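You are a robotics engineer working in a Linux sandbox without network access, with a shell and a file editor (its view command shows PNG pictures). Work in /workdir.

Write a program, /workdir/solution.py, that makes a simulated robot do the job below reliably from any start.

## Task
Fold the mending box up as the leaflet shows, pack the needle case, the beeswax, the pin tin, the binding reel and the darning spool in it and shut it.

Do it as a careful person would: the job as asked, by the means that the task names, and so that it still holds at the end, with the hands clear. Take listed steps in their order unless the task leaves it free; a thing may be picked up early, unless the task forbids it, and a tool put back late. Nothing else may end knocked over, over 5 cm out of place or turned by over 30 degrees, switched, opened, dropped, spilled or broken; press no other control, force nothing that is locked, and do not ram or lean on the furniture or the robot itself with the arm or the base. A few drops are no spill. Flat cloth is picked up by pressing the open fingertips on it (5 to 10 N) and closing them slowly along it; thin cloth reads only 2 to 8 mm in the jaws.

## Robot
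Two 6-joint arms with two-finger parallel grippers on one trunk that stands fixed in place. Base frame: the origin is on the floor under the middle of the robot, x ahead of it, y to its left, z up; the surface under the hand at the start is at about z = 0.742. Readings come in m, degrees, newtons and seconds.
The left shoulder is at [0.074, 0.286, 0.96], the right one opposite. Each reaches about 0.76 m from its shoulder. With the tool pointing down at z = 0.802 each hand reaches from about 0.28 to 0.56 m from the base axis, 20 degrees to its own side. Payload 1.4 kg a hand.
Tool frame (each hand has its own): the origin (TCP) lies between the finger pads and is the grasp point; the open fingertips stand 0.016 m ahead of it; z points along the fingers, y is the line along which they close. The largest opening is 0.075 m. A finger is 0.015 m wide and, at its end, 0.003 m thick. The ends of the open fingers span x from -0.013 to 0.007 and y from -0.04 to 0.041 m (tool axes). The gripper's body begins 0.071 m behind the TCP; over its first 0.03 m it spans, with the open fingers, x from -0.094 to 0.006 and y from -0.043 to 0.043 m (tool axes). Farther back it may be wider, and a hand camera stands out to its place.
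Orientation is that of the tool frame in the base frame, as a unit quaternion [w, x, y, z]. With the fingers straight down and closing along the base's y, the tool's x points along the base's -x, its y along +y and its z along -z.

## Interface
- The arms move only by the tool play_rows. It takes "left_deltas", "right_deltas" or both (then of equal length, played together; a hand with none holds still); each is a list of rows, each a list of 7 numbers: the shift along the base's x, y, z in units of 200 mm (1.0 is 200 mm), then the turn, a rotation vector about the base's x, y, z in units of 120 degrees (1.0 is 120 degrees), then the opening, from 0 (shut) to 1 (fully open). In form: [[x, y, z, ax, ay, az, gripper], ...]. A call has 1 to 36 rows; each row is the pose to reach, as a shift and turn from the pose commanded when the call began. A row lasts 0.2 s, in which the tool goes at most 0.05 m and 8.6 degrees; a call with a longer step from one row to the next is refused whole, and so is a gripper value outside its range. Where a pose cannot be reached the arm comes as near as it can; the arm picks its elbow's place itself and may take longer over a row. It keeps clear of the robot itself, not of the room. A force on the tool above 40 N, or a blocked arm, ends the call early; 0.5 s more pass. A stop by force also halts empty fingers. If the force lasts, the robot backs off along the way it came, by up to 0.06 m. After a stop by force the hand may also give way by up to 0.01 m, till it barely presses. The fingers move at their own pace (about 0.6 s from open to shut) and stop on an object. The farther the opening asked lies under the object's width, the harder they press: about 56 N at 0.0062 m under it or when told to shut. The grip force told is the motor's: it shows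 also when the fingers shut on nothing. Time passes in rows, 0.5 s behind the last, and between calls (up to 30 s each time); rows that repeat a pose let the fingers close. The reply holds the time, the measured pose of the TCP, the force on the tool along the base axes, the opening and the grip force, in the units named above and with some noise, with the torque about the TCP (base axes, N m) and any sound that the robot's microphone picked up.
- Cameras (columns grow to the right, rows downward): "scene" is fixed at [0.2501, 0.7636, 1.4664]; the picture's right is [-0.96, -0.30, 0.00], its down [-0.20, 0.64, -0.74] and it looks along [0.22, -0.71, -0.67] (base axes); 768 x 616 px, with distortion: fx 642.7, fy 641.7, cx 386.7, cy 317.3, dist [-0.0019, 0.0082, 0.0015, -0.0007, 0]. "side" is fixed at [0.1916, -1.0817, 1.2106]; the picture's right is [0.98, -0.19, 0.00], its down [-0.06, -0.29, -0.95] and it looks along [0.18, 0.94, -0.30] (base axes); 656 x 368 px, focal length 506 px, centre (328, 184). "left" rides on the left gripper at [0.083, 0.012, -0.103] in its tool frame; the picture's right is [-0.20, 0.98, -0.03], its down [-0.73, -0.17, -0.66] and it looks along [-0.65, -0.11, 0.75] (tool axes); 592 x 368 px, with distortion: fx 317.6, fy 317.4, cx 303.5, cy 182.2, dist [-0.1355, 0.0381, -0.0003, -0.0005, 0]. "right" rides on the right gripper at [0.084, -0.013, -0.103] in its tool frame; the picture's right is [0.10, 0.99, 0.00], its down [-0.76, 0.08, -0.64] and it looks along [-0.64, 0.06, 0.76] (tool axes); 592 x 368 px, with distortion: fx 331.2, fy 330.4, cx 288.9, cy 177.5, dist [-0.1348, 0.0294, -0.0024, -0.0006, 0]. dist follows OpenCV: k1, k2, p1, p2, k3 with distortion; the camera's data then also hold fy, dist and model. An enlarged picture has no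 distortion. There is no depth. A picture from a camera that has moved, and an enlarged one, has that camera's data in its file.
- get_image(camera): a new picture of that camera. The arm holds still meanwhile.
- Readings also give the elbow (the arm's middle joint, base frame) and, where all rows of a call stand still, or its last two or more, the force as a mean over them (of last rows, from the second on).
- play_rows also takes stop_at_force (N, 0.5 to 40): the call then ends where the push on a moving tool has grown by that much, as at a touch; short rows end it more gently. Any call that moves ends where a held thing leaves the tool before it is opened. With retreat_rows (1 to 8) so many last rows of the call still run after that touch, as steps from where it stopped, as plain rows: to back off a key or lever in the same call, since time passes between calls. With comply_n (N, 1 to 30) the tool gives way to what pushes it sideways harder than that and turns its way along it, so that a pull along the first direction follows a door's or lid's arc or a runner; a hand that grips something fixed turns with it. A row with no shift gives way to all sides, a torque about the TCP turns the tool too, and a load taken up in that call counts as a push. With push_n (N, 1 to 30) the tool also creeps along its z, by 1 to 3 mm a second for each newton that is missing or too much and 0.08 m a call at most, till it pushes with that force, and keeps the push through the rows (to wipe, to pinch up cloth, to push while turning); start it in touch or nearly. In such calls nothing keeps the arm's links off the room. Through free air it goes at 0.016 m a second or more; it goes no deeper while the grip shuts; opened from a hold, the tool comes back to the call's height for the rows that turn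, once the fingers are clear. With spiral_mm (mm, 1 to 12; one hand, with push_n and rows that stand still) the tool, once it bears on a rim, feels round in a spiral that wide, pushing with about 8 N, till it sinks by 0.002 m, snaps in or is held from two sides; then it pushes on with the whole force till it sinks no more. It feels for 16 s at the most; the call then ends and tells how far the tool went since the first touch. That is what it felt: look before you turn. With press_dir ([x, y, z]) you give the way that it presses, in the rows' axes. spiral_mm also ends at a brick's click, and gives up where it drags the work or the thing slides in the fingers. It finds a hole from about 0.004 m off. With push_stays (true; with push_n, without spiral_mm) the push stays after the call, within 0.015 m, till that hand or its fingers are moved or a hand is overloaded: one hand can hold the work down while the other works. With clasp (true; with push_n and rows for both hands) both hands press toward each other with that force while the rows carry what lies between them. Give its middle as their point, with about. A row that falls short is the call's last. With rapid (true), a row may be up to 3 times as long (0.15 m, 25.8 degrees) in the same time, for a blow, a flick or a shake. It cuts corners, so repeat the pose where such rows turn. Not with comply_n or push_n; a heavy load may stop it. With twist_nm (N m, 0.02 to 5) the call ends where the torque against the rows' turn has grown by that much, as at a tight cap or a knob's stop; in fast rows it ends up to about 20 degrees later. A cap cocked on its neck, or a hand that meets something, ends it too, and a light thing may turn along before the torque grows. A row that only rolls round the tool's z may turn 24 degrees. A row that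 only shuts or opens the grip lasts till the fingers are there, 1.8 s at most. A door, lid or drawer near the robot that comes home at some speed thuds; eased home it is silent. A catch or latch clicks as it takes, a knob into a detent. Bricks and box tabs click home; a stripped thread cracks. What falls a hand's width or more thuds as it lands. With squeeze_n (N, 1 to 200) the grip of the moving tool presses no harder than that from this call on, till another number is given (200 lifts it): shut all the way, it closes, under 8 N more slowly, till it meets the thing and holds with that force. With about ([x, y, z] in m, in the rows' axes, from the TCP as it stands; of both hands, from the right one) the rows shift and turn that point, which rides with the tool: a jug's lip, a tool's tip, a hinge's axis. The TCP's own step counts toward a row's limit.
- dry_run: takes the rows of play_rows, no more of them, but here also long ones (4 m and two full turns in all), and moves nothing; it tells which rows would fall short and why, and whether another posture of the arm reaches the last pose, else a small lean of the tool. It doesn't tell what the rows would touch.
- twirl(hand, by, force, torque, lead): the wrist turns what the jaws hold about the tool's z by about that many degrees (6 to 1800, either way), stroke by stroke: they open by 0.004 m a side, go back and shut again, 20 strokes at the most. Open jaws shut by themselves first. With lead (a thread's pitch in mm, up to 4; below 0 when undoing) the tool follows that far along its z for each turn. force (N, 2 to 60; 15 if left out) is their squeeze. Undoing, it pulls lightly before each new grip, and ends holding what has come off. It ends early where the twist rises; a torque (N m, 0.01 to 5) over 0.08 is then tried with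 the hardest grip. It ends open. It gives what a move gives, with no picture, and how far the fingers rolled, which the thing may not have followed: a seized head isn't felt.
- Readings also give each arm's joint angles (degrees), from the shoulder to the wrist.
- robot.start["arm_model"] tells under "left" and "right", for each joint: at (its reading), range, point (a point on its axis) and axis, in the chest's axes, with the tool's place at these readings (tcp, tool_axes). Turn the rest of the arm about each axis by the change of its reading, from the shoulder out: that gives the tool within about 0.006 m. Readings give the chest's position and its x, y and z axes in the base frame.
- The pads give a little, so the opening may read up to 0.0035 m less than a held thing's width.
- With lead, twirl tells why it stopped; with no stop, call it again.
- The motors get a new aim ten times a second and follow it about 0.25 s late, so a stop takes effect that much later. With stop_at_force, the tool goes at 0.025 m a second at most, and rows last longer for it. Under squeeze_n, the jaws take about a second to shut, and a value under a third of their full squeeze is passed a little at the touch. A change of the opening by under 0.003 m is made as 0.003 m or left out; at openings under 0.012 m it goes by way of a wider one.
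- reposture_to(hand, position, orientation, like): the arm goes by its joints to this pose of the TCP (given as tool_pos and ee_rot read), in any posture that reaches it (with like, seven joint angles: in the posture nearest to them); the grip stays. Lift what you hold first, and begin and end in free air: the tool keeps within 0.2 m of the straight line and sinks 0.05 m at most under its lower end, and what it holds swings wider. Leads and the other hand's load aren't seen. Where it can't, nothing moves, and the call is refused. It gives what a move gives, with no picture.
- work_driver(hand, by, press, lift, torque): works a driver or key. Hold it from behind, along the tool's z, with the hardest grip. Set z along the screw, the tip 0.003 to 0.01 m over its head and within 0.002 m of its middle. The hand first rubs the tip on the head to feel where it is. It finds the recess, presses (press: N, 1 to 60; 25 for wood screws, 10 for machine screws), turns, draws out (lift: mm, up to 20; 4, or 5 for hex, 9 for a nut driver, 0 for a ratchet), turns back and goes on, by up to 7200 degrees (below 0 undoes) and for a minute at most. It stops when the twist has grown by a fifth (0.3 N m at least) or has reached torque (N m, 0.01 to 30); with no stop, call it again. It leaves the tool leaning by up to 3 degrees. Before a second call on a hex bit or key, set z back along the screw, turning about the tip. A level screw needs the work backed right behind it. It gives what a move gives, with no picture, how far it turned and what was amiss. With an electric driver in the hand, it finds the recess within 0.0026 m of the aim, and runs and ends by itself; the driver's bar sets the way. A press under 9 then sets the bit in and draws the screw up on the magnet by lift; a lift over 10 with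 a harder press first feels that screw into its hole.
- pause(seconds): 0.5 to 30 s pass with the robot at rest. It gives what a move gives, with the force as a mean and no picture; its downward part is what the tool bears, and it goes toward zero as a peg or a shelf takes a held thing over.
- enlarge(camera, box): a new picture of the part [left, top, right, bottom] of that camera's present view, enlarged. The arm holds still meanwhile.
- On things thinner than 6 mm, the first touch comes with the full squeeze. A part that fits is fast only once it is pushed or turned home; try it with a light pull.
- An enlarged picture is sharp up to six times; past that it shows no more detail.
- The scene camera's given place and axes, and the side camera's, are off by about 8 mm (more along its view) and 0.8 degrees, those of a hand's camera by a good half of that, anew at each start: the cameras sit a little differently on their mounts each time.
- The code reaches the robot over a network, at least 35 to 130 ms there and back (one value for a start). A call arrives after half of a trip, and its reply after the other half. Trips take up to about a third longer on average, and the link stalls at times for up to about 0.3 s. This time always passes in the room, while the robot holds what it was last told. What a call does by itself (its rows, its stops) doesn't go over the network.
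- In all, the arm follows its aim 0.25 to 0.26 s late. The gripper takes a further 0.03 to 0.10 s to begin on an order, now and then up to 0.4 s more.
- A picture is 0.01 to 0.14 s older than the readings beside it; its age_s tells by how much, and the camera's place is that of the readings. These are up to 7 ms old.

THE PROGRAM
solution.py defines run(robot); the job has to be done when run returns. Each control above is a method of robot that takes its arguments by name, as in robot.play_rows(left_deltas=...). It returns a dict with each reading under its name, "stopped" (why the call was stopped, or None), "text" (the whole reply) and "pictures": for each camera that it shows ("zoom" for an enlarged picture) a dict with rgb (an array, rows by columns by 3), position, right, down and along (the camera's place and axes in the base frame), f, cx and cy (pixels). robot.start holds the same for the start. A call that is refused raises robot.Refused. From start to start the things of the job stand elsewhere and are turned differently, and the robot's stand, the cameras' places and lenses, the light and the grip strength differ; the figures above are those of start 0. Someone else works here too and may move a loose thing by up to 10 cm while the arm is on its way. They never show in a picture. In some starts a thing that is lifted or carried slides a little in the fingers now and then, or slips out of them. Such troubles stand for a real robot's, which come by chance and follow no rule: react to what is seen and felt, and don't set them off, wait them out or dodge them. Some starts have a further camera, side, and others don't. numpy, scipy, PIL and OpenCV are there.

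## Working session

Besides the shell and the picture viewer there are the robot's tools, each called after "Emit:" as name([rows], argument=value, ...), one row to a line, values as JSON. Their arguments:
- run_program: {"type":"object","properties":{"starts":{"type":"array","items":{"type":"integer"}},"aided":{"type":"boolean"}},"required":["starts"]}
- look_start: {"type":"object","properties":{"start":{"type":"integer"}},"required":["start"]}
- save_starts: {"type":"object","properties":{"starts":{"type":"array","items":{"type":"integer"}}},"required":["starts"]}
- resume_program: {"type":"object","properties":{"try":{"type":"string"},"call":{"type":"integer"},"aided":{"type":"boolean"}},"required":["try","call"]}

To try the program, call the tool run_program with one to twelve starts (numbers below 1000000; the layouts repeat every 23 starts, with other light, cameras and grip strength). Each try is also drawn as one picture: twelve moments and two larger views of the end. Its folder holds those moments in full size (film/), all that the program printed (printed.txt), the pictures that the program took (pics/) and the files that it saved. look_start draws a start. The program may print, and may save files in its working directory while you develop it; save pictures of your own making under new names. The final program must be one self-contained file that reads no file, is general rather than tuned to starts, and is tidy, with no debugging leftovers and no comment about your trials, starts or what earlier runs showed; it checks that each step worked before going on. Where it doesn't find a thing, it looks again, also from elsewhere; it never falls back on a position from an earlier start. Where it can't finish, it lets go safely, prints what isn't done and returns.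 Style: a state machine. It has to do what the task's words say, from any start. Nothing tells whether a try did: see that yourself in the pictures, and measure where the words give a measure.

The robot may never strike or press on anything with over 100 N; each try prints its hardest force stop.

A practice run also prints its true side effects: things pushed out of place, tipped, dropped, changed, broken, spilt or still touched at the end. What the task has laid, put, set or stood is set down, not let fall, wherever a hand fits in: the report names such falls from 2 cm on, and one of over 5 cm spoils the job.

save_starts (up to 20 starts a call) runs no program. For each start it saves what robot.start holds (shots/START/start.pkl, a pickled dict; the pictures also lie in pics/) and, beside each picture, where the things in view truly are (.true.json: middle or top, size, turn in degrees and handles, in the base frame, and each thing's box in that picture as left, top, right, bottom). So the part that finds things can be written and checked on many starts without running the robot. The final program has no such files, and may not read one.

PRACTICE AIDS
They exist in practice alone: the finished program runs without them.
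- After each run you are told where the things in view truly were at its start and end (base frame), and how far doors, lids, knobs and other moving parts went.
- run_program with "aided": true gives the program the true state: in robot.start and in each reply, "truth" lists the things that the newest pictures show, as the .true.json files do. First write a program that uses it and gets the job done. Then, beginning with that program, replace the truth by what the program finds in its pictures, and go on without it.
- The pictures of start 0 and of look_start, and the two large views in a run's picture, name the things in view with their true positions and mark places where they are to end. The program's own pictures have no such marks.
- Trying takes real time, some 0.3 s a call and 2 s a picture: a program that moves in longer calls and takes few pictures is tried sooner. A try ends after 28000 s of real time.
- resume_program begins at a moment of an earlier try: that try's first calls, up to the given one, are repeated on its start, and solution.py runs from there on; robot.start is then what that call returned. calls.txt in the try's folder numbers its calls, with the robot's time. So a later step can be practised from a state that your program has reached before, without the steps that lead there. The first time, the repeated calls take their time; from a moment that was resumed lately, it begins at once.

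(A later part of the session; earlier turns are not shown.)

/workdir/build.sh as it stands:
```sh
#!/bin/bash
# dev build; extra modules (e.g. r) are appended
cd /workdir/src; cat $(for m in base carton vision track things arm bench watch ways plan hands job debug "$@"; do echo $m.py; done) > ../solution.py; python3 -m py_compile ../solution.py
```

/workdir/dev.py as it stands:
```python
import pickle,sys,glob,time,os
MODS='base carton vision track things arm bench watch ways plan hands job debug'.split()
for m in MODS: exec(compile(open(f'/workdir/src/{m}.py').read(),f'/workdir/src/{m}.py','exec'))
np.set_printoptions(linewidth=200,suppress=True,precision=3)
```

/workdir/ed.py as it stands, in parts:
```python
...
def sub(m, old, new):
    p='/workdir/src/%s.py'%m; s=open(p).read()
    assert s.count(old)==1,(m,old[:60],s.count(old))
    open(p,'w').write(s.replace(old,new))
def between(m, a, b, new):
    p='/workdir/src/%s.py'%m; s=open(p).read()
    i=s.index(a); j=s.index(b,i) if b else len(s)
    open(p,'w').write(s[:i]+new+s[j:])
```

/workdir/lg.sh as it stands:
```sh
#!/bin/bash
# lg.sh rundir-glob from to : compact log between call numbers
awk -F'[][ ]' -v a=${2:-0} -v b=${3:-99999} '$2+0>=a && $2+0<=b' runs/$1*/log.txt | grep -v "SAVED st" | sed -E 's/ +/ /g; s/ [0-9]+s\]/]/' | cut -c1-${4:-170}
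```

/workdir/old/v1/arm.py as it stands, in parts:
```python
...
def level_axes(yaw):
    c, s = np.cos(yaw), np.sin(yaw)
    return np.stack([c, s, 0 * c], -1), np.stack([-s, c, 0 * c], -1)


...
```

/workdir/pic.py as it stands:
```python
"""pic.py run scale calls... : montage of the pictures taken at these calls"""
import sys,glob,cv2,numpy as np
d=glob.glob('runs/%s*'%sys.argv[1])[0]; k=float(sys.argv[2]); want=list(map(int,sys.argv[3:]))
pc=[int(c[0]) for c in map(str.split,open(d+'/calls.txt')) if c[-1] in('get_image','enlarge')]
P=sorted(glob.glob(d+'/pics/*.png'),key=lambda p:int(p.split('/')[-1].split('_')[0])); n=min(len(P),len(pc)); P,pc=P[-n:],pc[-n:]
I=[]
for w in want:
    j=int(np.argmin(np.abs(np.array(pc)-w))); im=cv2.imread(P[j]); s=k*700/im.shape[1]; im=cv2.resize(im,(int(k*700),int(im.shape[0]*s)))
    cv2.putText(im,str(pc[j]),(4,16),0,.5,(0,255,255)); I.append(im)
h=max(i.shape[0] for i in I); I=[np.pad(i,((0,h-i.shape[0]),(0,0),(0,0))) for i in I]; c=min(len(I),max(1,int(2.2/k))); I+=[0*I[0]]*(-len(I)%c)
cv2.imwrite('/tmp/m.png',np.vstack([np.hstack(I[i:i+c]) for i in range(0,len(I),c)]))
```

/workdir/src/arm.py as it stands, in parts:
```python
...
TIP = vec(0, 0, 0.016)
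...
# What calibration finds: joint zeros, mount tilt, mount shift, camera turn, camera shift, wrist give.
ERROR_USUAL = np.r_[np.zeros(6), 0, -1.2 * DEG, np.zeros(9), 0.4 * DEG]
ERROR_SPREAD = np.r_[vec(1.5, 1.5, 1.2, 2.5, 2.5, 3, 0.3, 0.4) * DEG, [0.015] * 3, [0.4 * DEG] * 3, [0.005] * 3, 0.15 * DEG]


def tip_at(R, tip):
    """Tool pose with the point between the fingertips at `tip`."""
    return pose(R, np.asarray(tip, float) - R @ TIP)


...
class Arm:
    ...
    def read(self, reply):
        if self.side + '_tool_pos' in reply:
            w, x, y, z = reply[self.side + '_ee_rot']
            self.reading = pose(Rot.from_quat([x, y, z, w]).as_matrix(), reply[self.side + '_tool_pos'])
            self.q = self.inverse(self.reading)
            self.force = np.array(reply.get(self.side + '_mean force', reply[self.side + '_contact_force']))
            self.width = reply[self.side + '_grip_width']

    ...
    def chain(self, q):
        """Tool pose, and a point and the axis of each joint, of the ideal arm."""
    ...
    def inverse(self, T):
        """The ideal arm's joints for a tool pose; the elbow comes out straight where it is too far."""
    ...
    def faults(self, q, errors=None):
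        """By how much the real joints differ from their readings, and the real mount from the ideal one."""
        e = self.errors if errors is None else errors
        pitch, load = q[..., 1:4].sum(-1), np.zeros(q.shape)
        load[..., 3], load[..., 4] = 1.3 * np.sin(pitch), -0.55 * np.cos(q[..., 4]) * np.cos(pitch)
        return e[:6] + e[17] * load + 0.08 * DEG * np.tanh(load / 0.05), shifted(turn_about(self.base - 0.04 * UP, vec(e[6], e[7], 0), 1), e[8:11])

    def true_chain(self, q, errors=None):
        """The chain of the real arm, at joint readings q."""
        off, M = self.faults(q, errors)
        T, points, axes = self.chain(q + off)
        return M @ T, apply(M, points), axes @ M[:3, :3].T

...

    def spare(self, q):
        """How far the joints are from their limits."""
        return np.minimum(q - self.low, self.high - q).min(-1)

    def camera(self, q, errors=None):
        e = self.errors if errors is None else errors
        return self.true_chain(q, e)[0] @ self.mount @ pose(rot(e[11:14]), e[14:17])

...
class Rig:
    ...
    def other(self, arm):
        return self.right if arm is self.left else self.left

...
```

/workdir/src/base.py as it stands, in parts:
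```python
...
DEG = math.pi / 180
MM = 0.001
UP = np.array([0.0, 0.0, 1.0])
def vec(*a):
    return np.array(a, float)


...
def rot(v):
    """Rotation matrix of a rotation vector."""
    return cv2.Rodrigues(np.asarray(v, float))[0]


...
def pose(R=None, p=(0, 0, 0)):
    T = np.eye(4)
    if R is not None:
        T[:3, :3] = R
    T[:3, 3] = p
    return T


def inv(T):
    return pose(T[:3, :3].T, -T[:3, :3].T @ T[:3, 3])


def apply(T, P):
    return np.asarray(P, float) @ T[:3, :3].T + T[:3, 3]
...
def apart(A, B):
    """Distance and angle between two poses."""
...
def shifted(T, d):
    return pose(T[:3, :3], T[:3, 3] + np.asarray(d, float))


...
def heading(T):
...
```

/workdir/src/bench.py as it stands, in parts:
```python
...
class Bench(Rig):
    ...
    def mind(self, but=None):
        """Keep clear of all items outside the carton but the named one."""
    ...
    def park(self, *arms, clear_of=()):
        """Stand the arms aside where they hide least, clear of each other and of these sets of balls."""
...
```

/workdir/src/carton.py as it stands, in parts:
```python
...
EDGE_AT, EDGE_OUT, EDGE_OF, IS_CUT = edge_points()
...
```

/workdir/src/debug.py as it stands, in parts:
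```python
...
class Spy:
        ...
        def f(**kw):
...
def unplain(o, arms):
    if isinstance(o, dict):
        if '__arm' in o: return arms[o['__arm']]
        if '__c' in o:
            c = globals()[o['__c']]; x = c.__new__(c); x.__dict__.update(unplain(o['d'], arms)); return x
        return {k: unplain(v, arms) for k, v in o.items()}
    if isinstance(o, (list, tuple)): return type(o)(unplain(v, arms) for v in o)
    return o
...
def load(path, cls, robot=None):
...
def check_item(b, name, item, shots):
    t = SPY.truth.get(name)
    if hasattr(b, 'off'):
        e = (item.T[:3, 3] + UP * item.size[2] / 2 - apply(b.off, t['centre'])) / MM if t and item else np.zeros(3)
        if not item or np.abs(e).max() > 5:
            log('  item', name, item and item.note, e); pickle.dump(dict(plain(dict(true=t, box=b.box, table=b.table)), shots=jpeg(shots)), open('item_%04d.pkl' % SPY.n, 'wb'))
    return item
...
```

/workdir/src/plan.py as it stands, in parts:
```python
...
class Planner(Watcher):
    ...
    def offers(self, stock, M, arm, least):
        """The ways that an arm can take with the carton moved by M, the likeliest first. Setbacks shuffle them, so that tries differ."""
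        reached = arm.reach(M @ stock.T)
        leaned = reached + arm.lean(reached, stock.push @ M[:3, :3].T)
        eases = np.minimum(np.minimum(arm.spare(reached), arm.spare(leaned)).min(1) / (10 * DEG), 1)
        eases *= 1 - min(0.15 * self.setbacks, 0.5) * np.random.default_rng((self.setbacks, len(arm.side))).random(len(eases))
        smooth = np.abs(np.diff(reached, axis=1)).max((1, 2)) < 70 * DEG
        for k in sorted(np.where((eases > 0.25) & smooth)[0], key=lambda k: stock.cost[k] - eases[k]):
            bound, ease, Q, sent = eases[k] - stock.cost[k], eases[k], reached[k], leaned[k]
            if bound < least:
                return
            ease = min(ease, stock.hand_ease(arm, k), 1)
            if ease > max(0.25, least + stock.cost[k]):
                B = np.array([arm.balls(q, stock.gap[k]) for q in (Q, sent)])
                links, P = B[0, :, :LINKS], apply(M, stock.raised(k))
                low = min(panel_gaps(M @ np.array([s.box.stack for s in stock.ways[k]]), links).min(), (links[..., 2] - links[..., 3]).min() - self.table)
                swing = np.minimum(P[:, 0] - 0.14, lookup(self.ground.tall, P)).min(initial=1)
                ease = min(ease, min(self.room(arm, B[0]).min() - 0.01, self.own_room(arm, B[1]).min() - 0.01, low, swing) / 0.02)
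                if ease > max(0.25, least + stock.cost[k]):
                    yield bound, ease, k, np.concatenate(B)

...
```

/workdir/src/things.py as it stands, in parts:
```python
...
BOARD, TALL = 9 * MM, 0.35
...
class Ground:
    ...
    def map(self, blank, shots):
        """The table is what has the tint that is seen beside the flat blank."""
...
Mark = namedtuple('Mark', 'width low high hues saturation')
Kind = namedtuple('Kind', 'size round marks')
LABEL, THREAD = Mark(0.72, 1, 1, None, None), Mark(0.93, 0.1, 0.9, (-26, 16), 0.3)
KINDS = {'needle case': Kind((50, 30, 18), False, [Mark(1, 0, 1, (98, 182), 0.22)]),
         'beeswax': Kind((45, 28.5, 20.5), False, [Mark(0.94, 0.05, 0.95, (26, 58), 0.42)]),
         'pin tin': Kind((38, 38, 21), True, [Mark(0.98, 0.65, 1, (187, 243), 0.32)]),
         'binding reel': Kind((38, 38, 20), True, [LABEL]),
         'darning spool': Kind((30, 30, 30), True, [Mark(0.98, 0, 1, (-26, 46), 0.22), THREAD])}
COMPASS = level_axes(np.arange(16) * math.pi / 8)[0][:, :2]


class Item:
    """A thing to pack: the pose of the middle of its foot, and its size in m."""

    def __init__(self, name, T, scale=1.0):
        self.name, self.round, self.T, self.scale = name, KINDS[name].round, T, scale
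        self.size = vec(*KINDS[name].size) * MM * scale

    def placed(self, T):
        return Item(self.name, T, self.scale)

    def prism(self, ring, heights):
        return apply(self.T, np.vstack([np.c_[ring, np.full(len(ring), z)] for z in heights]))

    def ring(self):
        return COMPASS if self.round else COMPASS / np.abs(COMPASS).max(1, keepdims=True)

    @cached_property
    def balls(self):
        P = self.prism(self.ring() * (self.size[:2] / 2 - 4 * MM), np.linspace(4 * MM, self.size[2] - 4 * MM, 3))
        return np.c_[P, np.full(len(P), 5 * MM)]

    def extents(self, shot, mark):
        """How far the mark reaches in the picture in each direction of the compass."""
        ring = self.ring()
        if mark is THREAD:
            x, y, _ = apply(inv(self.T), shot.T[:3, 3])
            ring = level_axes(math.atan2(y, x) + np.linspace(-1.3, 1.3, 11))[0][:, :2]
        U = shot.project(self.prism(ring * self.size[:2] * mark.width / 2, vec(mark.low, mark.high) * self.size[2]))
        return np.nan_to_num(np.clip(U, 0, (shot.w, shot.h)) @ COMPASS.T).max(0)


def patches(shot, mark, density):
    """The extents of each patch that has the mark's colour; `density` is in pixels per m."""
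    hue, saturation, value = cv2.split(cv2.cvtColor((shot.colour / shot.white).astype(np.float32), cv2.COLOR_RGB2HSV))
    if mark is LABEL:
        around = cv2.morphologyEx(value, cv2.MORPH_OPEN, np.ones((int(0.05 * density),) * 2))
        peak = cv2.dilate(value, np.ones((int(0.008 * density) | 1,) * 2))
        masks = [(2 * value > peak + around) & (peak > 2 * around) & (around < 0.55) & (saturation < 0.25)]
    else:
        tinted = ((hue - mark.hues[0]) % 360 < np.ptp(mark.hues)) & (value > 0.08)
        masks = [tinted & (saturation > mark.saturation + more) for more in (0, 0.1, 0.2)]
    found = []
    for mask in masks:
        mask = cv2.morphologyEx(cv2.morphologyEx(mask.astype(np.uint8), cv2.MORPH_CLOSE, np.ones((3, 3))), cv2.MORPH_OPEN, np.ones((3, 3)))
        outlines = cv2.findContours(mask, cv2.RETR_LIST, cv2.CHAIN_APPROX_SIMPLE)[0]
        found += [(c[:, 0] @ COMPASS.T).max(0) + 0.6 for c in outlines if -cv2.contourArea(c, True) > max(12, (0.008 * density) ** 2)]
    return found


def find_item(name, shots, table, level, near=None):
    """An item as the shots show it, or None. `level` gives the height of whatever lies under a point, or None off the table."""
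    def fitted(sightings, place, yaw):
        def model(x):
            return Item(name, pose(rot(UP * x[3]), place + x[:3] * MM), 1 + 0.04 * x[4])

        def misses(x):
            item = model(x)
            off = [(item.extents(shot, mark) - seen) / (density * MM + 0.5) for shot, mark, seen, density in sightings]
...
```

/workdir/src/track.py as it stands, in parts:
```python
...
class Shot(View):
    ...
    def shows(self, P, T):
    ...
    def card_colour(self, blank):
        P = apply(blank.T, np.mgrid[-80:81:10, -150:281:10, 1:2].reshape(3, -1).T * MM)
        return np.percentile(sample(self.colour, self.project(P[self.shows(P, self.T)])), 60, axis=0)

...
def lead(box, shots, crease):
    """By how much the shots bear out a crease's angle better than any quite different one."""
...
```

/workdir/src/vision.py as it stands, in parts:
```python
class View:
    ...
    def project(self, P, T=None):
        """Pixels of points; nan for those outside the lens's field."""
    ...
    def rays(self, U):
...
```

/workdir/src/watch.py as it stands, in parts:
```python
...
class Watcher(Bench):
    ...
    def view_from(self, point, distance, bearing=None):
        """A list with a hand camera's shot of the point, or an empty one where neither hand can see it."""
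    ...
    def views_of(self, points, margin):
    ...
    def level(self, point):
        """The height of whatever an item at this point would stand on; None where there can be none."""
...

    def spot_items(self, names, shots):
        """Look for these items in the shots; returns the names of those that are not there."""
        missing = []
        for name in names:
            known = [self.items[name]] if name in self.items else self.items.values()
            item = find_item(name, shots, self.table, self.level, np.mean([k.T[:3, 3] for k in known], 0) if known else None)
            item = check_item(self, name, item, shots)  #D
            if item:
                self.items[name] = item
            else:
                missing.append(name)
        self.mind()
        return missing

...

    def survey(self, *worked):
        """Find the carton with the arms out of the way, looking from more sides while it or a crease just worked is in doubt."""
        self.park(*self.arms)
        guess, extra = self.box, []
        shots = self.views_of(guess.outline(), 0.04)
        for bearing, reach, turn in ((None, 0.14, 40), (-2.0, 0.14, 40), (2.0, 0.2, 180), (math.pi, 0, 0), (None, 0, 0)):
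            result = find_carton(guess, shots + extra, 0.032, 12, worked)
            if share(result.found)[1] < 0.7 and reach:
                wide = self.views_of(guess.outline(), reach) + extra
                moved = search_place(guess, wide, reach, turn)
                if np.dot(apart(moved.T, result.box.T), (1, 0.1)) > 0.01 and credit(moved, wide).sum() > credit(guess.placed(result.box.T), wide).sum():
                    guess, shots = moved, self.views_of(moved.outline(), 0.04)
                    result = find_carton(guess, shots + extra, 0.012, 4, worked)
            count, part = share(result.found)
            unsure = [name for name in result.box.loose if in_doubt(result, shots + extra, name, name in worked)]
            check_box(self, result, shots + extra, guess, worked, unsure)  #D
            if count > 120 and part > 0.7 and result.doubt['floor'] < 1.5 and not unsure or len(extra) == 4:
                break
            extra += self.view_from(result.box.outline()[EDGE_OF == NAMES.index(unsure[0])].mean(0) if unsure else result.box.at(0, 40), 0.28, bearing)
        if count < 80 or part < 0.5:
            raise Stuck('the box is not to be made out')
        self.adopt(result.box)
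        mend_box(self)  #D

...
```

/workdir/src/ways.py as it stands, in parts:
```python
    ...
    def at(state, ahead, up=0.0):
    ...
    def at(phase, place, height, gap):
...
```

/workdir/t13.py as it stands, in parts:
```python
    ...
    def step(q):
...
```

View /tmp/m.png

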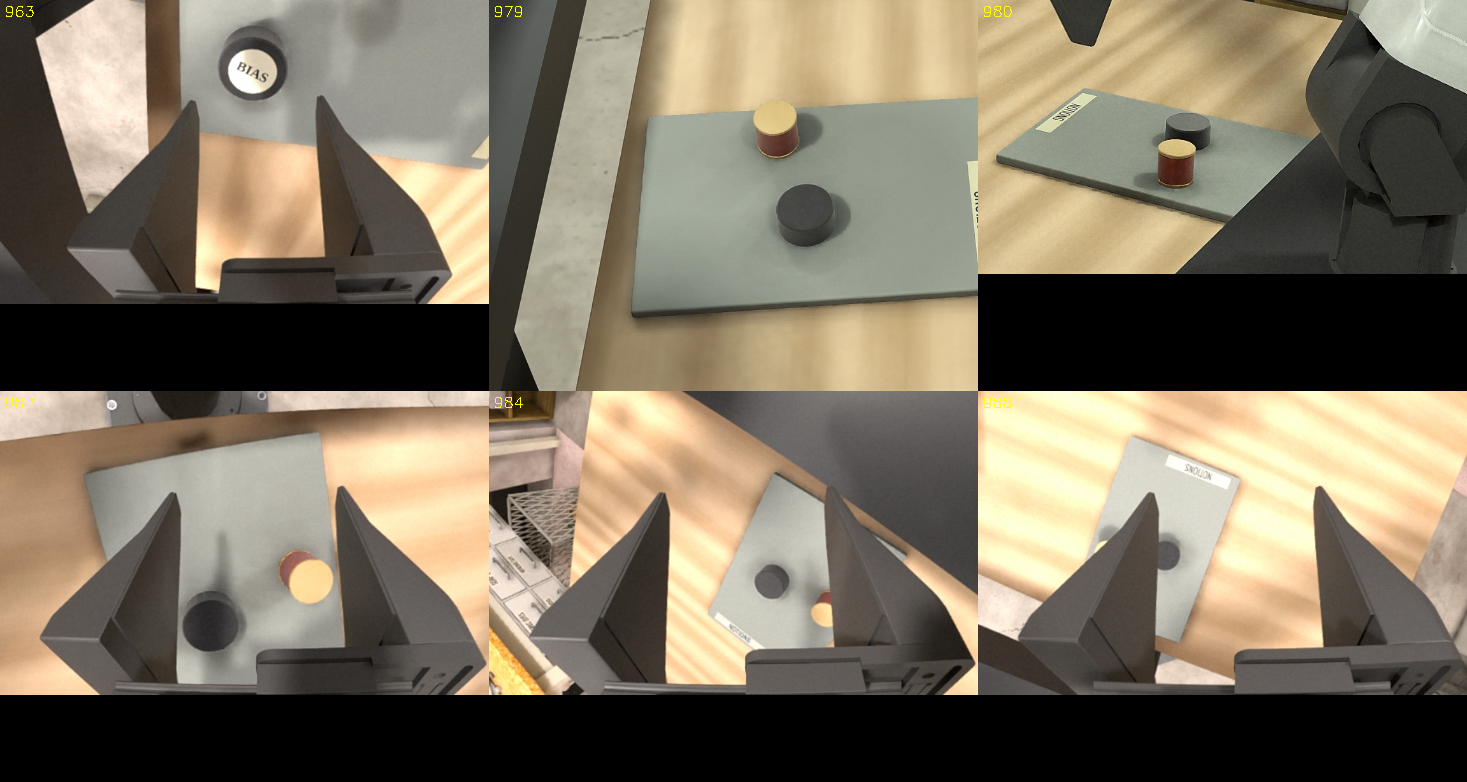

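```bash
cd /workdir && sed -n '/^def picking/,$p' src/ways.py; grep -n "def stowed" -A6 src/*.py | head -12; grep -n "def holding\|def clasping\|def item_grip" src/ways.py; sed -n '/^def tucking/,/^def picking/p' src/ways.py | tail -22; grep -h "held thing" runs/05[267]*/log.txt | wc -l; grep -c "held thing" runs/05[267]*/log.txt | grep -v ":0" | tr '\n' ' '; ./lg.sh 057_start235 798 835
```

```text
def picking(box, item, yaw, tilt, play, others):
    way = round_item(box, item, yaw, tilt, item.size[int(yaw % 180 == 0)] + play * MM)
    cost = (18 - play) / 30 + abs(tilt) / 300 + 0.15 * (yaw % 180 != 0 and not item.round)
    return way + [way[0]._replace(phase='lift', gap=0.0)], cost + crowding(finger_balls(way[-1]), others) / 2


def stowed(box, item):
    """Whether an item stands on the carton's floor, out of the way of the wings and the flap."""
    return (np.abs(apply(inv(box.T), item.balls[:, :3])[:, :2] - (0, 4 * MM)) < (0.08, 0.064)).all()


def stowing(box, item, yaw, tilt, slot, turn, others):
    item = item.placed(box.T @ pose(rot(UP * turn * DEG), vec(*slot, 1.5) * MM))
    way = round_item(box, item, yaw, tilt, item.size[int(yaw % 180 == 0)] + 8 * MM)
    cost = abs(tilt) / 300 + 0.1 * (turn % 180 != 0 and not item.round)
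    return way + [way[0]._replace(phase='leave')], cost + crowding(np.vstack([item.balls, finger_balls(way[-1])]), others)


def resting(angle):
    """The angle that a crease springs back to after it was bent this far."""
    return np.interp(angle, (15, 47, 87, 108, 137, 170), (0, 19, 43, 55, 76, 111))
src/ways.py:336:def stowed(box, item):
src/ways.py-337-    """Whether an item stands on the carton's floor, out of the way of the wings and the flap."""
src/ways.py-338-    return (np.abs(apply(inv(box.T), item.balls[:, :3])[:, :2] - (0, 4 * MM)) < (0.08, 0.064)).all()
src/ways.py-339-
src/ways.py-340-
src/ways.py-341-def stowing(box, item, yaw, tilt, slot, turn, others):
src/ways.py-342-    item = item.placed(box.T @ pose(rot(UP * turn * DEG), vec(*slot, 1.5) * MM))


def round_item(box, item, yaw, tilt, gap):
    """Stations that come down to an item from above the walls."""
    R = item.T[:3, :3] @ aimed(-UP, level_axes(yaw * DEG)[0]) @ rot(vec(0, tilt * DEG, 0))
    T = tip_at(R, item.T[:3, 3] + UP * item.size[2] / 2 + 2 * MM * R[:, 0])
    T = backed(T, (blade(T, 0)[:, 2].min() - item.T[2, 3] - 4.5 * MM) / R[2, 2])
    return [Station('over', shifted(T, UP * (box.T[2, 3] + 0.064 - item.T[2, 3])), gap, box),
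            Station('near', shifted(T, UP * item.size[2]), gap, box), Station('meet', T, gap, box, ['floor'])]


def crowding(balls, others):
    """A cost that grows from 0 to 1 as the room between the balls and the other items shrinks from 10 mm to 1 mm."""
    return max([(0.01 - ball_gap(balls, other.balls)) / 0.009 for other in others] + [0])


def finger_balls(station):
    P = blade(station.T, station.gap)[::5]
    return np.c_[P, 0 * P[:, 0]]


def picking(box, item, yaw, tilt, play, others):
17
runs/052_start207/log.txt:2 runs/052_start208/log.txt:3 runs/056_start217/log.txt:2 runs/056_start218/log.txt:1 runs/056_start219/log.txt:1 runs/056_start220/log.txt:1 runs/056_start226/log.txt:1 runs/056_start227/log.txt:1 runs/057_start232/log.txt:1 runs/057_start233/log.txt:1 runs/057_start235/log.txt:1 runs/057_start246/log.txt:2 [804] == pack binding reel right yaw=150 tilt=-30 play=18 yaw=0 tilt=-30 slot=(-46, 31) turn=300 0.9 0.9
[806] item binding reel 1/0.2 [-4.5 -8.35 -0.37]
[811] grip 0.0 [38.4 38.4 20.21]
[811] STUCK pack the items the fingers missed the binding reel
[811] SAVED clear_hands
[816] survey (0.297 0.162 -62) 693 0.84 ERR 2.8mm 0.7 
[818] == pack binding reel right yaw=195 tilt=-30 play=18 yaw=0 tilt=-30 slot=(46, 31) turn=240 0.49 0.82
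[827] grip 38.8 [38.37 38.37 20.19]
[831] glance 619 0.88 ERR 2.8mm 0.8 
```

```bash
cd /workdir && cp -r src src_057 && python3 - <<'EOF'
from ed import *
sub('base', """    return pose(T[:3, :3], T[:3, 3] + np.asarray(d, float))
""", """    T = T.copy()
    T[..., :3, 3] += d
    return T
""")
sub('arm', "ERROR_SPREAD = np.r_[vec(1.5, 1.5, 1.2, 2.5, 2.5, 3, 0.3, 0.4) * DEG, [0.015] * 3,", "ERROR_SPREAD = np.r_[vec(1.2, 1.2, 0.8, 3.5, 2.5, 3, 0.3, 0.4) * DEG, [0.01] * 3,")
sub('arm', "ERROR_USUAL = np.r_[np.zeros(6), 0, -1.2 * DEG, np.zeros(9), 0.4 * DEG]", "ERROR_USUAL = np.r_[vec(0, 0.9, 0, 0, 0, 0, 0, -0.9) * DEG, np.zeros(9), 0.5 * DEG]")
sub('arm', "\n\n\ndef tip_at", "\nLEVERS = np.array([(0, 0, 0.29, 0.24, 0, 0), (0.44, 0, 0, 0, -0.19, 0.03), np.zeros(6)])  # of the joints on a tool straight ahead\n\n\ndef tip_at")
between('arm', "    def true_chain(", "    def spare(", '''    def amends(self, q, errors=None):
        """The shift by which the arm makes up for its joints' zero errors. It fades as the elbow straightens."""
        shift = LEVERS @ (self.errors if errors is None else errors)[:6] * (1, self.mirror, 1)
        rise, elbow = q[..., 1], q[..., 2] - self.crank
        needed = level_axes(-self.mirror * q[..., 0])[0] @ shift * (np.sin(rise) / self.lengths[2] + np.sin(rise + elbow) / self.lengths[1])
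        return shift * np.clip(0.155 * np.sin(elbow) / (np.abs(needed) + 1e-9), 0, 1)[..., None]

    def true_chain(self, q, errors=None):
        """The chain of the real arm, at joint readings q."""
        off, M = self.faults(q, errors)
        T, points, axes = self.chain(q + off)
        shift = self.amends(q + off, errors)
        return M @ shifted(T, shift), apply(M, points + shift[..., None, :] * vec(0, 0, 0.5, 1, 1, 1)[:, None]), axes @ M[:3, :3].T

    def reach(self, T):
        """The joint readings at which the real tool has this pose."""
        T = inv(self.faults(self.q)[1]) @ T
        q = self.inverse(T)
        for _ in range(3):
            q = self.inverse(shifted(T, -self.amends(q)))
        return q - self.faults(q - self.faults(q)[0])[0]

''')
sub('track', """        P = apply(blank.T, np.mgrid[-80:81:10, -150:281:10, 1:2].reshape(3, -1).T * MM)
""", """        P = apply(blank.T, np.vstack([np.mgrid[-80:81:10, -150:281:10, 1:2].reshape(3, -1).T * MM, EDGE_AT - 6 * MM * EDGE_OUT]))
""")
EOF
cat ed.py | head -20; sed -n '/    def true_chain/,/    def spare/p' src/arm.py | tail -12; ./build.sh
cat > t15.py <<'EOF'
"""refit the calibration from the calibration shots alone with the present model; tip errors at the later sightings"""
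from dev import *
from multiprocessing import Pool
R=pickle.load(open('/tmp/t12.pkl','rb'))
def one(d,side):
    b=load(d+'/ck_raise_side.pkl', Job); arm=getattr(b,side)
    S=[s for s in R[d][side] if s['p']>.85 and s['c']>60]
    for s in S: s['v']=unplain(s['shot'],{}); s['b']=unplain(s['box'],{})
    C=[s for s in S if s['kind']=='cal' and s['tip'][2]<b.table+.2]
    def miss(x): return np.concatenate([s['v'].misses(s['b'],arm.camera(s['q'],ERROR_USUAL+x*ERROR_SPREAD),s['found']) for s in C])
    e=ERROR_USUAL+ERROR_SPREAD*least_squares(lambda x: np.r_[miss(x)/3,x],np.zeros(18)).x
    old=arm.errors; out=[]
    for s in S:
        if s['kind']=='cal' or 'survey' in s['kind']: continue
        D=pose(rot(s['rot']*DEG)); D[:3,3]=s['tip']+s['e']*MM-D[:3,:3]@s['tip']
        tip=apply(arm.true_chain(s['q'],e)[0],TIP)
        out.append((np.linalg.norm(s['e']),np.linalg.norm(apply(D@s['v'].T@inv(arm.camera(s['q'],e)),tip)-tip)/MM))
    arm.errors=e; Q=np.array([s['q'] for s in S]); back=np.abs(arm.true_chain(arm.reach(arm.true_chain(Q)[0]))[0]-arm.true_chain(Q)[0])[:,:3,3].max()/MM
    return np.array(out).reshape(-1,2),e,back
if __name__=='__main__':
    jobs=[(d,s) for d in R for s in ('left','right')]
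    A=Pool(2).starmap(one,jobs)
    for j,(o,e,back) in zip(jobs,A):
        if len(o) and (o.max()>5 or back>.3): print(j[0][-3:],j[1],len(o),'mean',o.mean(0).round(1),'max',o.max(0).round(1),'j4 %.1f'%(e[3]/DEG),(e[8:11]/MM).round(),'%.2f'%back)
    o=np.vstack([a[0] for a in A]); print(o.mean(0),np.percentile(o,[50,90,98],axis=0).T)
EOF
python3 t15.py
```

```text
"""tiny patch helpers"""
def sub(m, old, new):
    p='/workdir/src/%s.py'%m; s=open(p).read()
    assert s.count(old)==1,(m,old[:60],s.count(old))
    open(p,'w').write(s.replace(old,new))
def between(m, a, b, new):
    p='/workdir/src/%s.py'%m; s=open(p).read()
    i=s.index(a); j=s.index(b,i) if b else len(s)
    open(p,'w').write(s[:i]+new+s[j:])
        shift = self.amends(q + off, errors)
        return M @ shifted(T, shift), apply(M, points + shift[..., None, :] * vec(0, 0, 0.5, 1, 1, 1)[:, None]), axes @ M[:3, :3].T

    def reach(self, T):
        """The joint readings at which the real tool has this pose."""
        T = inv(self.faults(self.q)[1]) @ T
        q = self.inverse(T)
        for _ in range(3):
            q = self.inverse(shifted(T, -self.amends(q)))
        return q - self.faults(q - self.faults(q)[0])[0]

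    def spare(self, q):
217 right 2 mean [4.1 4. ] max [6.5 5.4] j4 -5.5 [ 8. -9.  3.] 0.41
218 left 20 mean [2.3 2.3] max [5.5 5.4] j4 -3.1 [-7.  0. 13.] 0.02
219 right 5 mean [3.6 3.3] max [7.8 6.3] j4 2.0 [-24. -13.   4.] 0.35
220 left 19 mean [2.2 2.6] max [4.9 4.9] j4 -3.4 [2. 6. 2.] 0.47
221 right 3 mean [3.2 3.2] max [6.3 6.3] j4 0.7 [ -0. -17.  -6.] 0.00
222 right 7 mean [2.5 2.5] max [5.4 5.4] j4 1.0 [ -1. -14.  -0.] 0.01
228 right 2 mean [6.9 6.6] max [11.6 10.8] j4 -3.6 [ -2. -13.   4.] 0.61
229 left 29 mean [3.3 2.9] max [13.9 10.1] j4 -5.4 [ 1. -3. -0.] 0.27
229 right 4 mean [2.7 2.7] max [5.5 5.4] j4 -0.0 [ 7. -6.  5.] 0.00
235 right 4 mean [2.8 2.8] max [6.5 6.5] j4 -0.6 [-1. -6. -2.] 0.00
236 left 18 mean [8.4 4.3] max [11.7  6. ] j4 5.3 [ 8. -4. -4.] 0.12
237 left 25 mean [2.4 2.4] max [19.5 19.4] j4 -0.6 [0. 1. 6.] 0.00
239 left 38 mean [2.1 2.1] max [5.  4.8] j4 4.1 [11.  2. -7.] 0.02
246 left 21 mean [5.8 2.7] max [17.4  8.3] j4 6.4 [ 3.  2. -1.] 0.18
247 left 18 mean [2.4 2.5] max [5.8 5.8] j4 -4.1 [-4. -3. -1.] 0.10
[2.43  2.177] [[ 1.864  3.853 11.109]
 [ 1.874  3.787  5.585]]
```

```bash
cd /workdir && for L in 0.14 0.15 0.16; do python3 - $L <<'EOF'
import re,sys
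p='/workdir/src/arm.py'; s=open(p).read()
s=re.sub(r"np.clip\(0\.1\d* \* np.sin\(elbow.*?\) / \(np.abs", "np.clip(%s * np.sin(elbow - 0.075 * np.sign(needed)) / (np.abs"%sys.argv[1], s); open(p,'w').write(s)
EOF
./build.sh; echo L=$L; python3 t15.py | grep -E "^(236|246|229 left|220 left|217|219|228|\[| \[)"; done
```

```text
L=0.14
217 right 2 mean [4.1 4. ] max [6.5 5.4] j4 -5.5 [  8. -10.   3.] 0.31
219 right 5 mean [3.6 3.2] max [7.8 5.5] j4 2.0 [-24. -13.   4.] 0.17
220 left 19 mean [2.2 2.5] max [4.9 4.8] j4 -3.4 [2. 6. 2.] 0.32
228 right 2 mean [6.9 6.5] max [11.6 10.8] j4 -3.6 [ -2. -13.   4.] 0.42
229 left 29 mean [3.3 2.9] max [13.9 10.1] j4 -5.4 [ 1. -3. -0.] 0.17
236 left 18 mean [8.4 3.1] max [11.7  5.5] j4 5.0 [ 9. -4. -3.] 0.08
246 left 21 mean [5.8 3. ] max [17.4  9.5] j4 6.1 [5. 2. 2.] 0.09
[2.43  2.105] [[ 1.864  3.853 11.109]
 [ 1.836  3.651  5.436]]
L=0.15
217 right 2 mean [4.1 3.9] max [6.5 5.5] j4 -5.6 [  8. -10.   3.] 0.27
219 right 5 mean [3.6 3.2] max [7.8 5.6] j4 2.0 [-24. -13.   4.] 0.22
220 left 19 mean [2.2 2.4] max [4.9 4.6] j4 -3.4 [2. 7. 2.] 0.43
228 right 2 mean [6.9 6.5] max [11.6 10.7] j4 -3.6 [ -2. -13.   4.] 0.56
229 left 29 mean [3.3 2.9] max [13.9 10. ] j4 -5.4 [ 1. -3. -0.] 0.23
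236 left 18 mean [8.4 3.5] max [11.7  4.7] j4 5.1 [ 8. -4. -4.] 0.11
246 left 21 mean [5.8 2.8] max [17.4  9.4] j4 6.2 [4. 2. 1.] 0.14
[2.43 2.1 ] [[ 1.864  3.853 11.109]
 [ 1.818  3.651  5.335]]
L=0.16
217 right 2 mean [4.1 3.9] max [6.5 5.6] j4 -5.6 [  9. -10.   3.] 0.22
219 right 5 mean [3.6 3.2] max [7.8 5.7] j4 2.0 [-24. -13.   4.] 0.29
220 left 19 mean [2.2 2.3] max [4.9 4.4] j4 -3.5 [2. 7. 3.] 0.55
228 right 2 mean [6.9 6.5] max [11.6 10.7] j4 -3.6 [ -2. -13.   4.] 0.73
229 left 29 mean [3.3 3. ] max [13.9 10. ] j4 -5.4 [ 1. -3. -0.] 0.30
236 left 18 mean [8.4 4. ] max [11.7  5.5] j4 5.2 [ 8. -4. -4.] 0.15
246 left 21 mean [5.8 2.8] max [17.4  9.3] j4 6.4 [ 3.  2. -1.] 0.19
[2.43  2.114] [[ 1.864  3.853 11.109]
 [ 1.801  3.661  5.435]]
```

```bash
cd /workdir && sed -i 's/np.clip(0.16 \* np.sin(elbow/np.clip(0.15 * np.sin(elbow/' src/arm.py && ./build.sh && python3 - <<'EOF'
s=open('t15.py').read()
s=s.replace("    arm.errors=e; Q=","""        if out[-1][1]>5: print('   ',d[-3:],side,s['kind'],(s['q']/DEG).round(),s['c'],'%.2f'%s['p'],'old',s['e'].round(1),'new',((apply(D@s['v'].T@inv(arm.camera(s['q'],e)),tip)-tip)/MM).round(1),(arm.amends(s['q'],e)/MM).round(), (LEVERS@e[:6]/MM).round(), s['rot'].round(1))
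    arm.errors=e; Q=""")
open('t15.py','w').write(s)
EOF
python3 t15.py | grep "^   " | sed -E 's/ +/ /g'
```

```text
 217 right 521 rolling [ 36. 32. 116. 5. 76. 41.] 136 0.88 old [-4.4 -3.5 3.4] new [-2.9 -3.2 3.4] [-22. 6. 0.] [-22. -6. 0.] [-0.6 -0.6 -1. ]
 218 left 936 tucking [ -2. 20. 100. 70. 76. 40.] 129 0.86 old [ 2.9 -3. 3.5] new [ 3. -2.9 3.5] [-12. -4. 0.] [-12. -4. 0.] [ 1.7 0.6 -0.2]
 222 right 146 side_fold [ 33. 22. 154. -33. 52. -105.] 147 0.91 old [ 5.2 -1.2 -1. ] new [ 5.1 -1.2 -1. ] [5. 5. 0.] [ 5. -5. 0.] [ 0. -0. 0.7]
 228 right 981 lid_push [17. 68. 37. 70. 48. 20.] 92 0.97 old [ 5.3 -9.5 -4. ] new [ 0.4 -9.9 -4.1] [-9. -1. 0.] [-14. 1. 0.] [-0. 0.3 -0.9]
 229 left 193 ear_lift [ -5. 68. 45. 79. 85. -38.] 122 0.99 old [10.6 -2.8 -8.5] new [ 0.6 -5.2 -8.5] [-12. -3. 0.] [-22. -5. 0.] [-0.4 0.4 -0.9]
 229 left 413 ear_fold [-13. 59. 56. 78. 72. -15.] 143 0.89 old [ 8. 0.7 -4.8] new [ 1.3 -0.8 -4.9] [-15. -4. 0.] [-22. -5. 0.] [-0.1 0.1 -0.6]
 229 right 1150 lid_push [ 27. 62. 53. 29. 46. -31.] 102 0.86 old [-2.4 -2. -4.5] new [-2.4 -2. -4.5] [ 3. -5. 0.] [3. 5. 0.] [ 0.3 0.6 -0.5]
 246 left 301 side_fold [-37. 67. 59. 64. 35. -45.] 109 0.96 old [ 0.3 2.5 -1.6] new [ 9.3 -0.4 -1.1] [19. -2. 0.] [29. -3. 0.] [ 0.6 -0.2 0.2]
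 247 left 669 carrying [ 38. 47. 68. 68. 94. -14.] 84 0.89 old [-2.2 2.2 4.9] new [-2.2 2.2 4.8] [-14. 9. 0.] [-14. 9. 0.] [-0.2 0.7 -0.2]
 219 right 1021 lid_push [ 10. 70. 34. 61. 38. -52.] 109 0.89 old [-4.5 -3. -5.6] new [-1.4 -0.1 -5.4] [5. 5. 0.] [ 8. -8. 0.] [ 0.7 0.6 -0.7]
 221 right 504 rolling [ 32. 27. 123. -3. 75. 33.] 117 0.86 old [-5.6 -2. 2.1] new [-5.6 -2. 2.1] [ 1. -3. 0.] [1. 3. 0.] [-0.2 -0.6 -1.2]
 235 right 545 rolling [ 34. 23. 126. -4. 84. 49.] 110 0.87 old [-2.1 -4.1 4.6] new [-2.1 -4.1 4.6] [-2. -9. 0.] [-2. 9. 0.] [-0.3 0.2 0.5]
 237 left 959 tucking [-19. 18. 101. 61. 83. 2.] 100 0.97 old [-12.9 -3.8 14.1] new [-12.8 -3.8 14.1] [-0. 3. 0.] [-0. 3. 0.] [-0.9 0.2 0.3]
```

```bash
cd /workdir && python3 - <<'EOF'
from ed import *
between('arm', "    def amends(", "    def true_chain(", '''    def amends(self, q, errors=None):
        """The shift by which the arm makes up for its joints' zero errors, and the part of it that is left as the elbow straightens."""
        shift = LEVERS @ (self.errors if errors is None else errors)[:6] * (1, self.mirror, 1)
        rise, elbow = q[..., 1], q[..., 2] - self.crank
        needed = level_axes(-self.mirror * q[..., 0])[0] @ shift * (np.sin(rise) / self.lengths[2] + np.sin(rise + elbow) / self.lengths[1])
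        part = np.clip(0.15 * np.sin(elbow - 0.075 * np.sign(needed)) / (np.abs(needed) + 1e-9), 0, 1)
        return shift * part[..., None], part

''')
sub('arm', "shift = self.amends(q + off, errors)\n", "shift = self.amends(q + off, errors)[0]\n")
sub('arm', "-self.amends(q)))", "-self.amends(q)[0]))")
sub('plan', """        eases *= 1 - min(0.15""", """        if stock.step.script is not picking:  # Without a look from the hand, a stretched arm is not exact enough.
            eases = np.minimum(eases, np.maximum(4 * arm.amends(reached)[1].min(1) - 3, 0.28))
        eases *= 1 - min(0.15""")
EOF
sed -n '/def offers/,/smooth =/p' src/plan.py
```

```text
    def offers(self, stock, M, arm, least):
        """The ways that an arm can take with the carton moved by M, the likeliest first. Setbacks shuffle them, so that tries differ."""
        reached = arm.reach(M @ stock.T)
        leaned = reached + arm.lean(reached, stock.push @ M[:3, :3].T)
        eases = np.minimum(np.minimum(arm.spare(reached), arm.spare(leaned)).min(1) / (10 * DEG), 1)
        if stock.step.script is not picking:  # Without a look from the hand, a stretched arm is not exact enough.
            eases = np.minimum(eases, np.maximum(4 * arm.amends(reached)[1].min(1) - 3, 0.28))
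        eases *= 1 - min(0.15 * self.setbacks, 0.5) * np.random.default_rng((self.setbacks, len(arm.side))).random(len(eases))
        smooth = np.abs(np.diff(reached, axis=1)).max((1, 2)) < 70 * DEG
```

```bash
cd /workdir && python3 - <<'EOF'
from ed import *
sub('plan', "        eases *= 1 - min(0.15 * self.setbacks, 0.5) * np.random", "        eases -= (eases - 0.25) * min(0.2 * self.setbacks, 0.7) * np.random")
sub('things', """LABEL, THREAD = Mark(0.72, 1, 1, None, None), Mark(0.93, 0.1, 0.9, (-26, 16), 0.3)""", """LABEL, BLACK = Mark(0.72, 1, 1, None, None), Mark(1, 0, 1, None, None)""")
sub('things', "True, [LABEL]),", "True, [LABEL, BLACK]),")
sub('things', "0.22), THREAD])}", "0.22), Mark(0.93, 0.1, 0.9, (-26, 16), 0.3)])}")
between('things', "class Item:", "def patches(", '''class Item:
    """A thing to pack: the pose of the middle of its foot, its size in m as it lies, and by how many quarter turns it has tipped over."""

    def __init__(self, name, T, scale=1.0, tipped=0):
        self.name, self.T, self.scale, self.tipped = name, T, scale, tipped
        self.upright = vec(*KINDS[name].size) * MM * scale
        self.size, self.round = self.upright[[0, 1 + tipped % 2, 2 - tipped % 2]], KINDS[name].round and tipped % 2 == 0
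        self.body = T @ pose(rot(vec(tipped * 90 * DEG, 0, 0)), UP * self.size[2] / 2)

    def placed(self, T):
        return Item(self.name, T, self.scale, self.tipped)

    def prism(self, ring, heights):
        return apply(self.body, np.vstack([np.c_[ring, np.full(len(ring), z - self.upright[2] / 2)] for z in heights]))

    def ring(self):
        return COMPASS if KINDS[self.name].round else COMPASS / np.abs(COMPASS).max(1, keepdims=True)

    @cached_property
    def balls(self):
        P = self.prism(self.ring() * (self.upright[:2] / 2 - 4 * MM), np.linspace(4 * MM, self.upright[2] - 4 * MM, 3))
        return np.c_[P, np.full(len(P), 5 * MM)]

    def extents(self, shot, mark):
        """How far the mark reaches in the picture in each direction of the compass. Of a band only the near side shows."""
        ring, (x, y, z) = self.ring(), apply(inv(self.body), shot.T[:3, 3])
        if KINDS[self.name].round and mark.low > 0 and (mark.high < 1 or z < 0):
            ring = level_axes(math.atan2(y, x) + np.linspace(-1.3, 1.3, 11))[0][:, :2]
        U = shot.project(self.prism(ring * self.upright[:2] * mark.width / 2, vec(mark.low, mark.high) * self.upright[2]))
        return np.nan_to_num(np.clip(U, 0, (shot.w, shot.h)) @ COMPASS.T).max(0)


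''')
sub('things', """    else:
        tinted =""", """    elif mark is BLACK:
        masks = [(value < most) & (saturation < 0.4) for most in (0.2, 0.27, 0.35)]
    else:
        tinted =""")
between('things', "def find_item(", None, '''def find_item(name, shots, table, level, near, tips):
    """An item as the shots show it, or None. It is likely to lie `near` a point, and tipped over by the first of `tips`.

    `level` gives the height of whatever lies under a point, or None off the table.
    """
    def fitted(sightings, place, yaw, tipped):
        def model(x):
            return Item(name, pose(rot(UP * x[3]), place + x[:3] * MM), 1 + 0.04 * x[4], tipped)

        def misses(x):
            item = model(x)
            off = [(item.extents(shot, mark) - seen) / (density * MM + 0.5) for shot, mark, seen, density in sightings]
            return np.r_[np.concatenate(off), x[2] / 1.5, 2 * x[4], x[3] * 50 * item.round]

        result = least_squares(misses, vec(0, 0, 0, yaw, 0), method='lm', max_nfev=60)
        return np.sqrt((result.fun ** 2).mean()) + 0.3 * (tipped != tips[0]), model(result.x), sightings

    def agreeing(item):
        return list({s[0]: s for _, other, (s,) in reversed(offers) if apart(item.T, other.T)[0] < 0.015 and other.tipped == item.tipped}.values())

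    def doubt(offer):
        return offer[0] - 0.5 * len(agreeing(offer[1])) + (near is not None and min(4 * np.linalg.norm(offer[1].T[:3, 3] - near), 1))

    kind, leads, offers = KINDS[name], [], []
    for shot, mark in itertools.product(shots, kind.marks):
        eye = shot.T[:3, 3]
        drop = eye[2] - table - BOARD - kind.size[2] * MM * (mark.low + mark.high) / 2
        for seen in patches(shot, mark, shot.f[0] * max(-shot.rays([shot.w / 2, shot.h / 2])[0, 2], 0.3) / drop):
            ray = shot.rays(seen @ COMPASS / 8)[0]
            place = eye + ray * drop / max(-ray[2], 0.05)
            density = shot.f[0] / np.linalg.norm(place - eye)
            if level(place) and 0.5 < 2 * seen.mean() / density / (kind.size[0] * MM) < 2:
                leads.append(([(shot, mark, seen, density)], vec(*place[:2], level(place))))
    for tipped in tips:
        if offers and min(offers, key=doubt)[0] < 0.6 and min(map(doubt, offers)) < 0.6:
            break
        yaws = np.arange(1 if kind.round and tipped % 2 == 0 else 10) * 18 * DEG
        offers += [fitted(*lead, yaw, tipped) for lead in leads for yaw in yaws if tipped or lead[0][0][1] is not BLACK]
        offers = sorted((offer for offer in offers if offer[0] < 1.5), key=lambda offer: offer[0])
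    if min(map(doubt, offers), default=9) < 1.15:
        best = min(offers, key=doubt)[1]
        r = fitted(agreeing(best), best.T[:3, 3], heading(best.T), best.tipped); r[1].note = '%d/%.1f t%d' % (len(r[2]), r[0], best.tipped); return r[1]  #D
        return fitted(agreeing(best), best.T[:3, 3], heading(best.T), best.tipped)[1]
''')
between('watch', "    def spot_items(", "    def survey(", '''    def spot_items(self, names, shots, tips=()):
        """Look for these items in the shots, lying as before or tipped by `tips`; returns the names of those that are not there."""
        missing = []
        for name in names:
            known = [self.items[name]] if name in self.items else self.items.values()
            near = np.mean([item.T[:3, 3] for item in known], 0) if known else None
            item = find_item(name, shots, self.table, self.level, near, [self.items[name].tipped if name in self.items else 0, *tips])
            item = check_item(self, name, item, shots)  #D
            if item:
                self.items[name] = item
            else:
                missing.append(name)
        self.mind()
        return missing

    def seek_items(self, names):
        """Look for these items, on any face, from one place after another; returns the names of those that stay unseen."""
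        self.park(*self.arms)
        last = np.array([item.T[:3, 3] for name, item in self.items.items() if name in names or len(self.items) < len(KINDS)] or [vec(0.45, -0.1, self.table)])
        names = self.spot_items(names, self.views_of(last, 0.11), TIPS)
        for point, distance, bearing in ((None, 0.22, None), (None, 0.3, math.pi), (self.box.at(0, 0), 0.28, None), (vec(0.4, 0, self.table), 0.4, None)):
            for name in list(names)[:None if point is None else 1]:
                if name in names:
                    there = self.items[name].T[:3, 3] if name in self.items else last.mean(0)
                    names = self.spot_items(names, self.view_from(there if point is None else point, distance, bearing), TIPS)
        for x, y in itertools.product((0.3, 0.5), (0.1, -0.15, 0.35)):
            if names:
                self.park(*self.arms)
                names = self.spot_items(names, self.views_of(vec(x, y, self.table)[None], 0.15), TIPS)
        return names

''')
sub('things', "COMPASS = level_axes", "TIPS = (0, 2, 1, 3)\nCOMPASS = level_axes")
sub('debug', "if not item or np.abs(e).max() > 5:", "if not item or np.abs(e).max() > 5 or item.tipped:")
sub('debug', "x.__dict__.update(unplain(o['d'], arms)); return x", "x.__dict__.update(unplain(o['d'], arms))\n            return Item(x.name, x.T, x.scale, getattr(x, 'tipped', 0)) if c is Item else x")
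EOF
./build.sh; ./lg.sh 057_start232 385 460 | grep -v "  \."; ls runs/057_start246/item_*; grep -n "find_item\|spot_items" dry*.py t*.py feas*.py | head
```

```text
[387] . grip err [ 0.23 -0.4 -0.58] F 0.0 w 2.0 
[393] survey (0.340 0.120 -25) 853 0.94 ERR 1.3mm 0.3 
[396] == ear_fold left tilt=20 bearing=180 roll=270 follow=0 ear=rearR angle=153 0.45
[400] glance 91 0.14 ERR 4.3mm 0.8 tilt
[400] STUCK fold in the ears the box has been moved
[400] SAVED clear_hands
[408] survey (0.338 0.121 -24) 849 0.94 ERR 1.4mm 0.1 
[411] == ear_fold left tilt=20 bearing=180 roll=270 follow=0 ear=rearR angle=153 0.38
[412] astray left [8.93 0.86] [ 0.96 -0.11 -0.08]
[417] glance 53 0.09 ERR 13.1mm 7.5 wingR+5 back+8 tilt
[417] STUCK fold in the ears the box has been moved
[420] astray left [8.99 1.32] [0. 0. 0.]
[427] survey (0.332 0.112 -29) 858 0.94 ERR 0.9mm 0.6 
[430] == ear_fold left tilt=20 bearing=180 roll=270 follow=0 ear=rearR angle=153 0.4
[434] glance 34 0.05 ERR 23.7mm 7.7 tilt
[434] STUCK fold in the ears the box has been moved
[442] survey (0.320 0.112 -27) 841 0.93 ERR 1.3mm 0.6 
[442] place [ 0.3 0.16 -4.49] 0.39 4.35 0.02
[442] == carrying left panel=sideR along=0 twist=0 skew=0 flip=1 0.83
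[446] glance 905 0.91 ERR 0.6mm 0.6 
[452] . grip err [ 0.4 -1.65 0.68] F 0.0 w 2.0 
[458] survey (0.303 0.160 -5) 745 0.96 ERR 1.0mm 0.6 
runs/057_start246/item_0899.pkl
runs/057_start246/item_0980.pkl
runs/057_start246/item_0982.pkl
runs/057_start246/item_0984.pkl
runs/057_start246/item_0986.pkl
runs/057_start246/item_0988.pkl
runs/057_start246/item_1013.pkl
runs/057_start246/item_1015.pkl
runs/057_start246/item_1017.pkl
runs/057_start246/item_1021.pkl
runs/057_start246/item_1025.pkl
runs/057_start246/item_1030.pkl
runs/057_start246/item_1032.pkl
runs/057_start246/item_1034.pkl
runs/057_start246/item_1038.pkl
runs/057_start246/item_1042.pkl
runs/057_start246/item_1062.pkl
runs/057_start246/item_1064.pkl
runs/057_start246/item_1069.pkl
runs/057_start246/item_1071.pkl
runs/057_start246/item_1073.pkl
runs/057_start246/item_1076.pkl
runs/057_start246/item_1078.pkl
runs/057_start246/item_1083.pkl
runs/057_start246/item_1085.pkl
runs/057_start246/item_1087.pkl
runs/057_start246/item_1090.pkl
runs/057_start246/item_1092.pkl
runs/057_start246/item_1097.pkl
runs/057_start246/item_1099.pkl
runs/057_start246/item_1101.pkl
runs/057_start246/item_1104.pkl
runs/057_start246/item_1106.pkl
runs/057_start246/item_1111.pkl
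runs/057_start246/item_1113.pkl
runs/057_start246/item_1115.pkl
runs/057_start246/item_1118.pkl
runs/057_start246/item_1120.pkl
dry.py:29:    def spot_items(s,n,sh): return []
t4.py:9:            items=[find_item(k,[D[kind][c] for c in cams],g,lambda p:z+BOARD*(lookup(g.taken,p) or p[2]<.9)) for k in KINDS]
```

```bash
cd /workdir && sed -i 's/def spot_items(s,n,sh): return/def spot_items(s,n,sh,t=()): return/' dry.py; python3 pic.py 057_start232 0.72 392 398 399 400 415 432; ./lg.sh 057_start232 330 393 | grep -v "  \."
```

```text
[331] survey (0.520 0.211 -41) earL=86 921 0.94 ERR 0.2mm 0.2 
[331] place [ 0.42 0.16 -48.07] 0.46 6.56 0.04
[331] == carrying left panel=sideL along=-40 twist=0 skew=0 flip=-1 1.0
[335] glance 899 0.92 ERR 0.6mm 0.2 
[341] . grip err [0.49 0.28 0.09] F 0.0 w 2.0 
[347] survey (0.421 0.162 -48) 915 0.94 ERR 0.1mm 0.2 
[350] == ear_fold left tilt=20 bearing=240 roll=270 follow=0 ear=rearL angle=153 0.55
[354] glance 611 0.93 ERR 1.2mm 0.3 
[358] . bend err [6.96 2.15 2.78] F 1.5 w 0.0 rearL=7/-1
[361] . bend err [-0.13 0.97 0.42] F 0.8 w 0.0 rearL=24/29
[363] . bend err [-1.03 -0.91 -1.68] F 0.9 w 0.0 rearL=59/60 sideL=84/79
[365] . bend err [-0.62 -0.02 -1.04] F 0.9 w 0.0 rearL=93/91 sideL=83/79
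[367] . bend err [-2.54 0.12 -0.67] F 0.9 w 0.0 rearL=126/122
[369] . bend err [0.66 2.51 0.01] F 0.6 w 0.0 rearL=151/153
[378] survey (0.421 0.162 -48) rearL=90 898 0.93 ERR 0.3mm 0.2 
[378] place [ 0.34 0.12 -25.16] 0.37 5.88 0.04
[378] == carrying left panel=sideL along=-40 twist=0 skew=-20 flip=-1 0.87
[382] glance 897 0.91 ERR 0.9mm 0.2 
[387] . grip err [ 0.23 -0.4 -0.58] F 0.0 w 2.0 
[393] survey (0.340 0.120 -25) 853 0.94 ERR 1.3mm 0.3 
```

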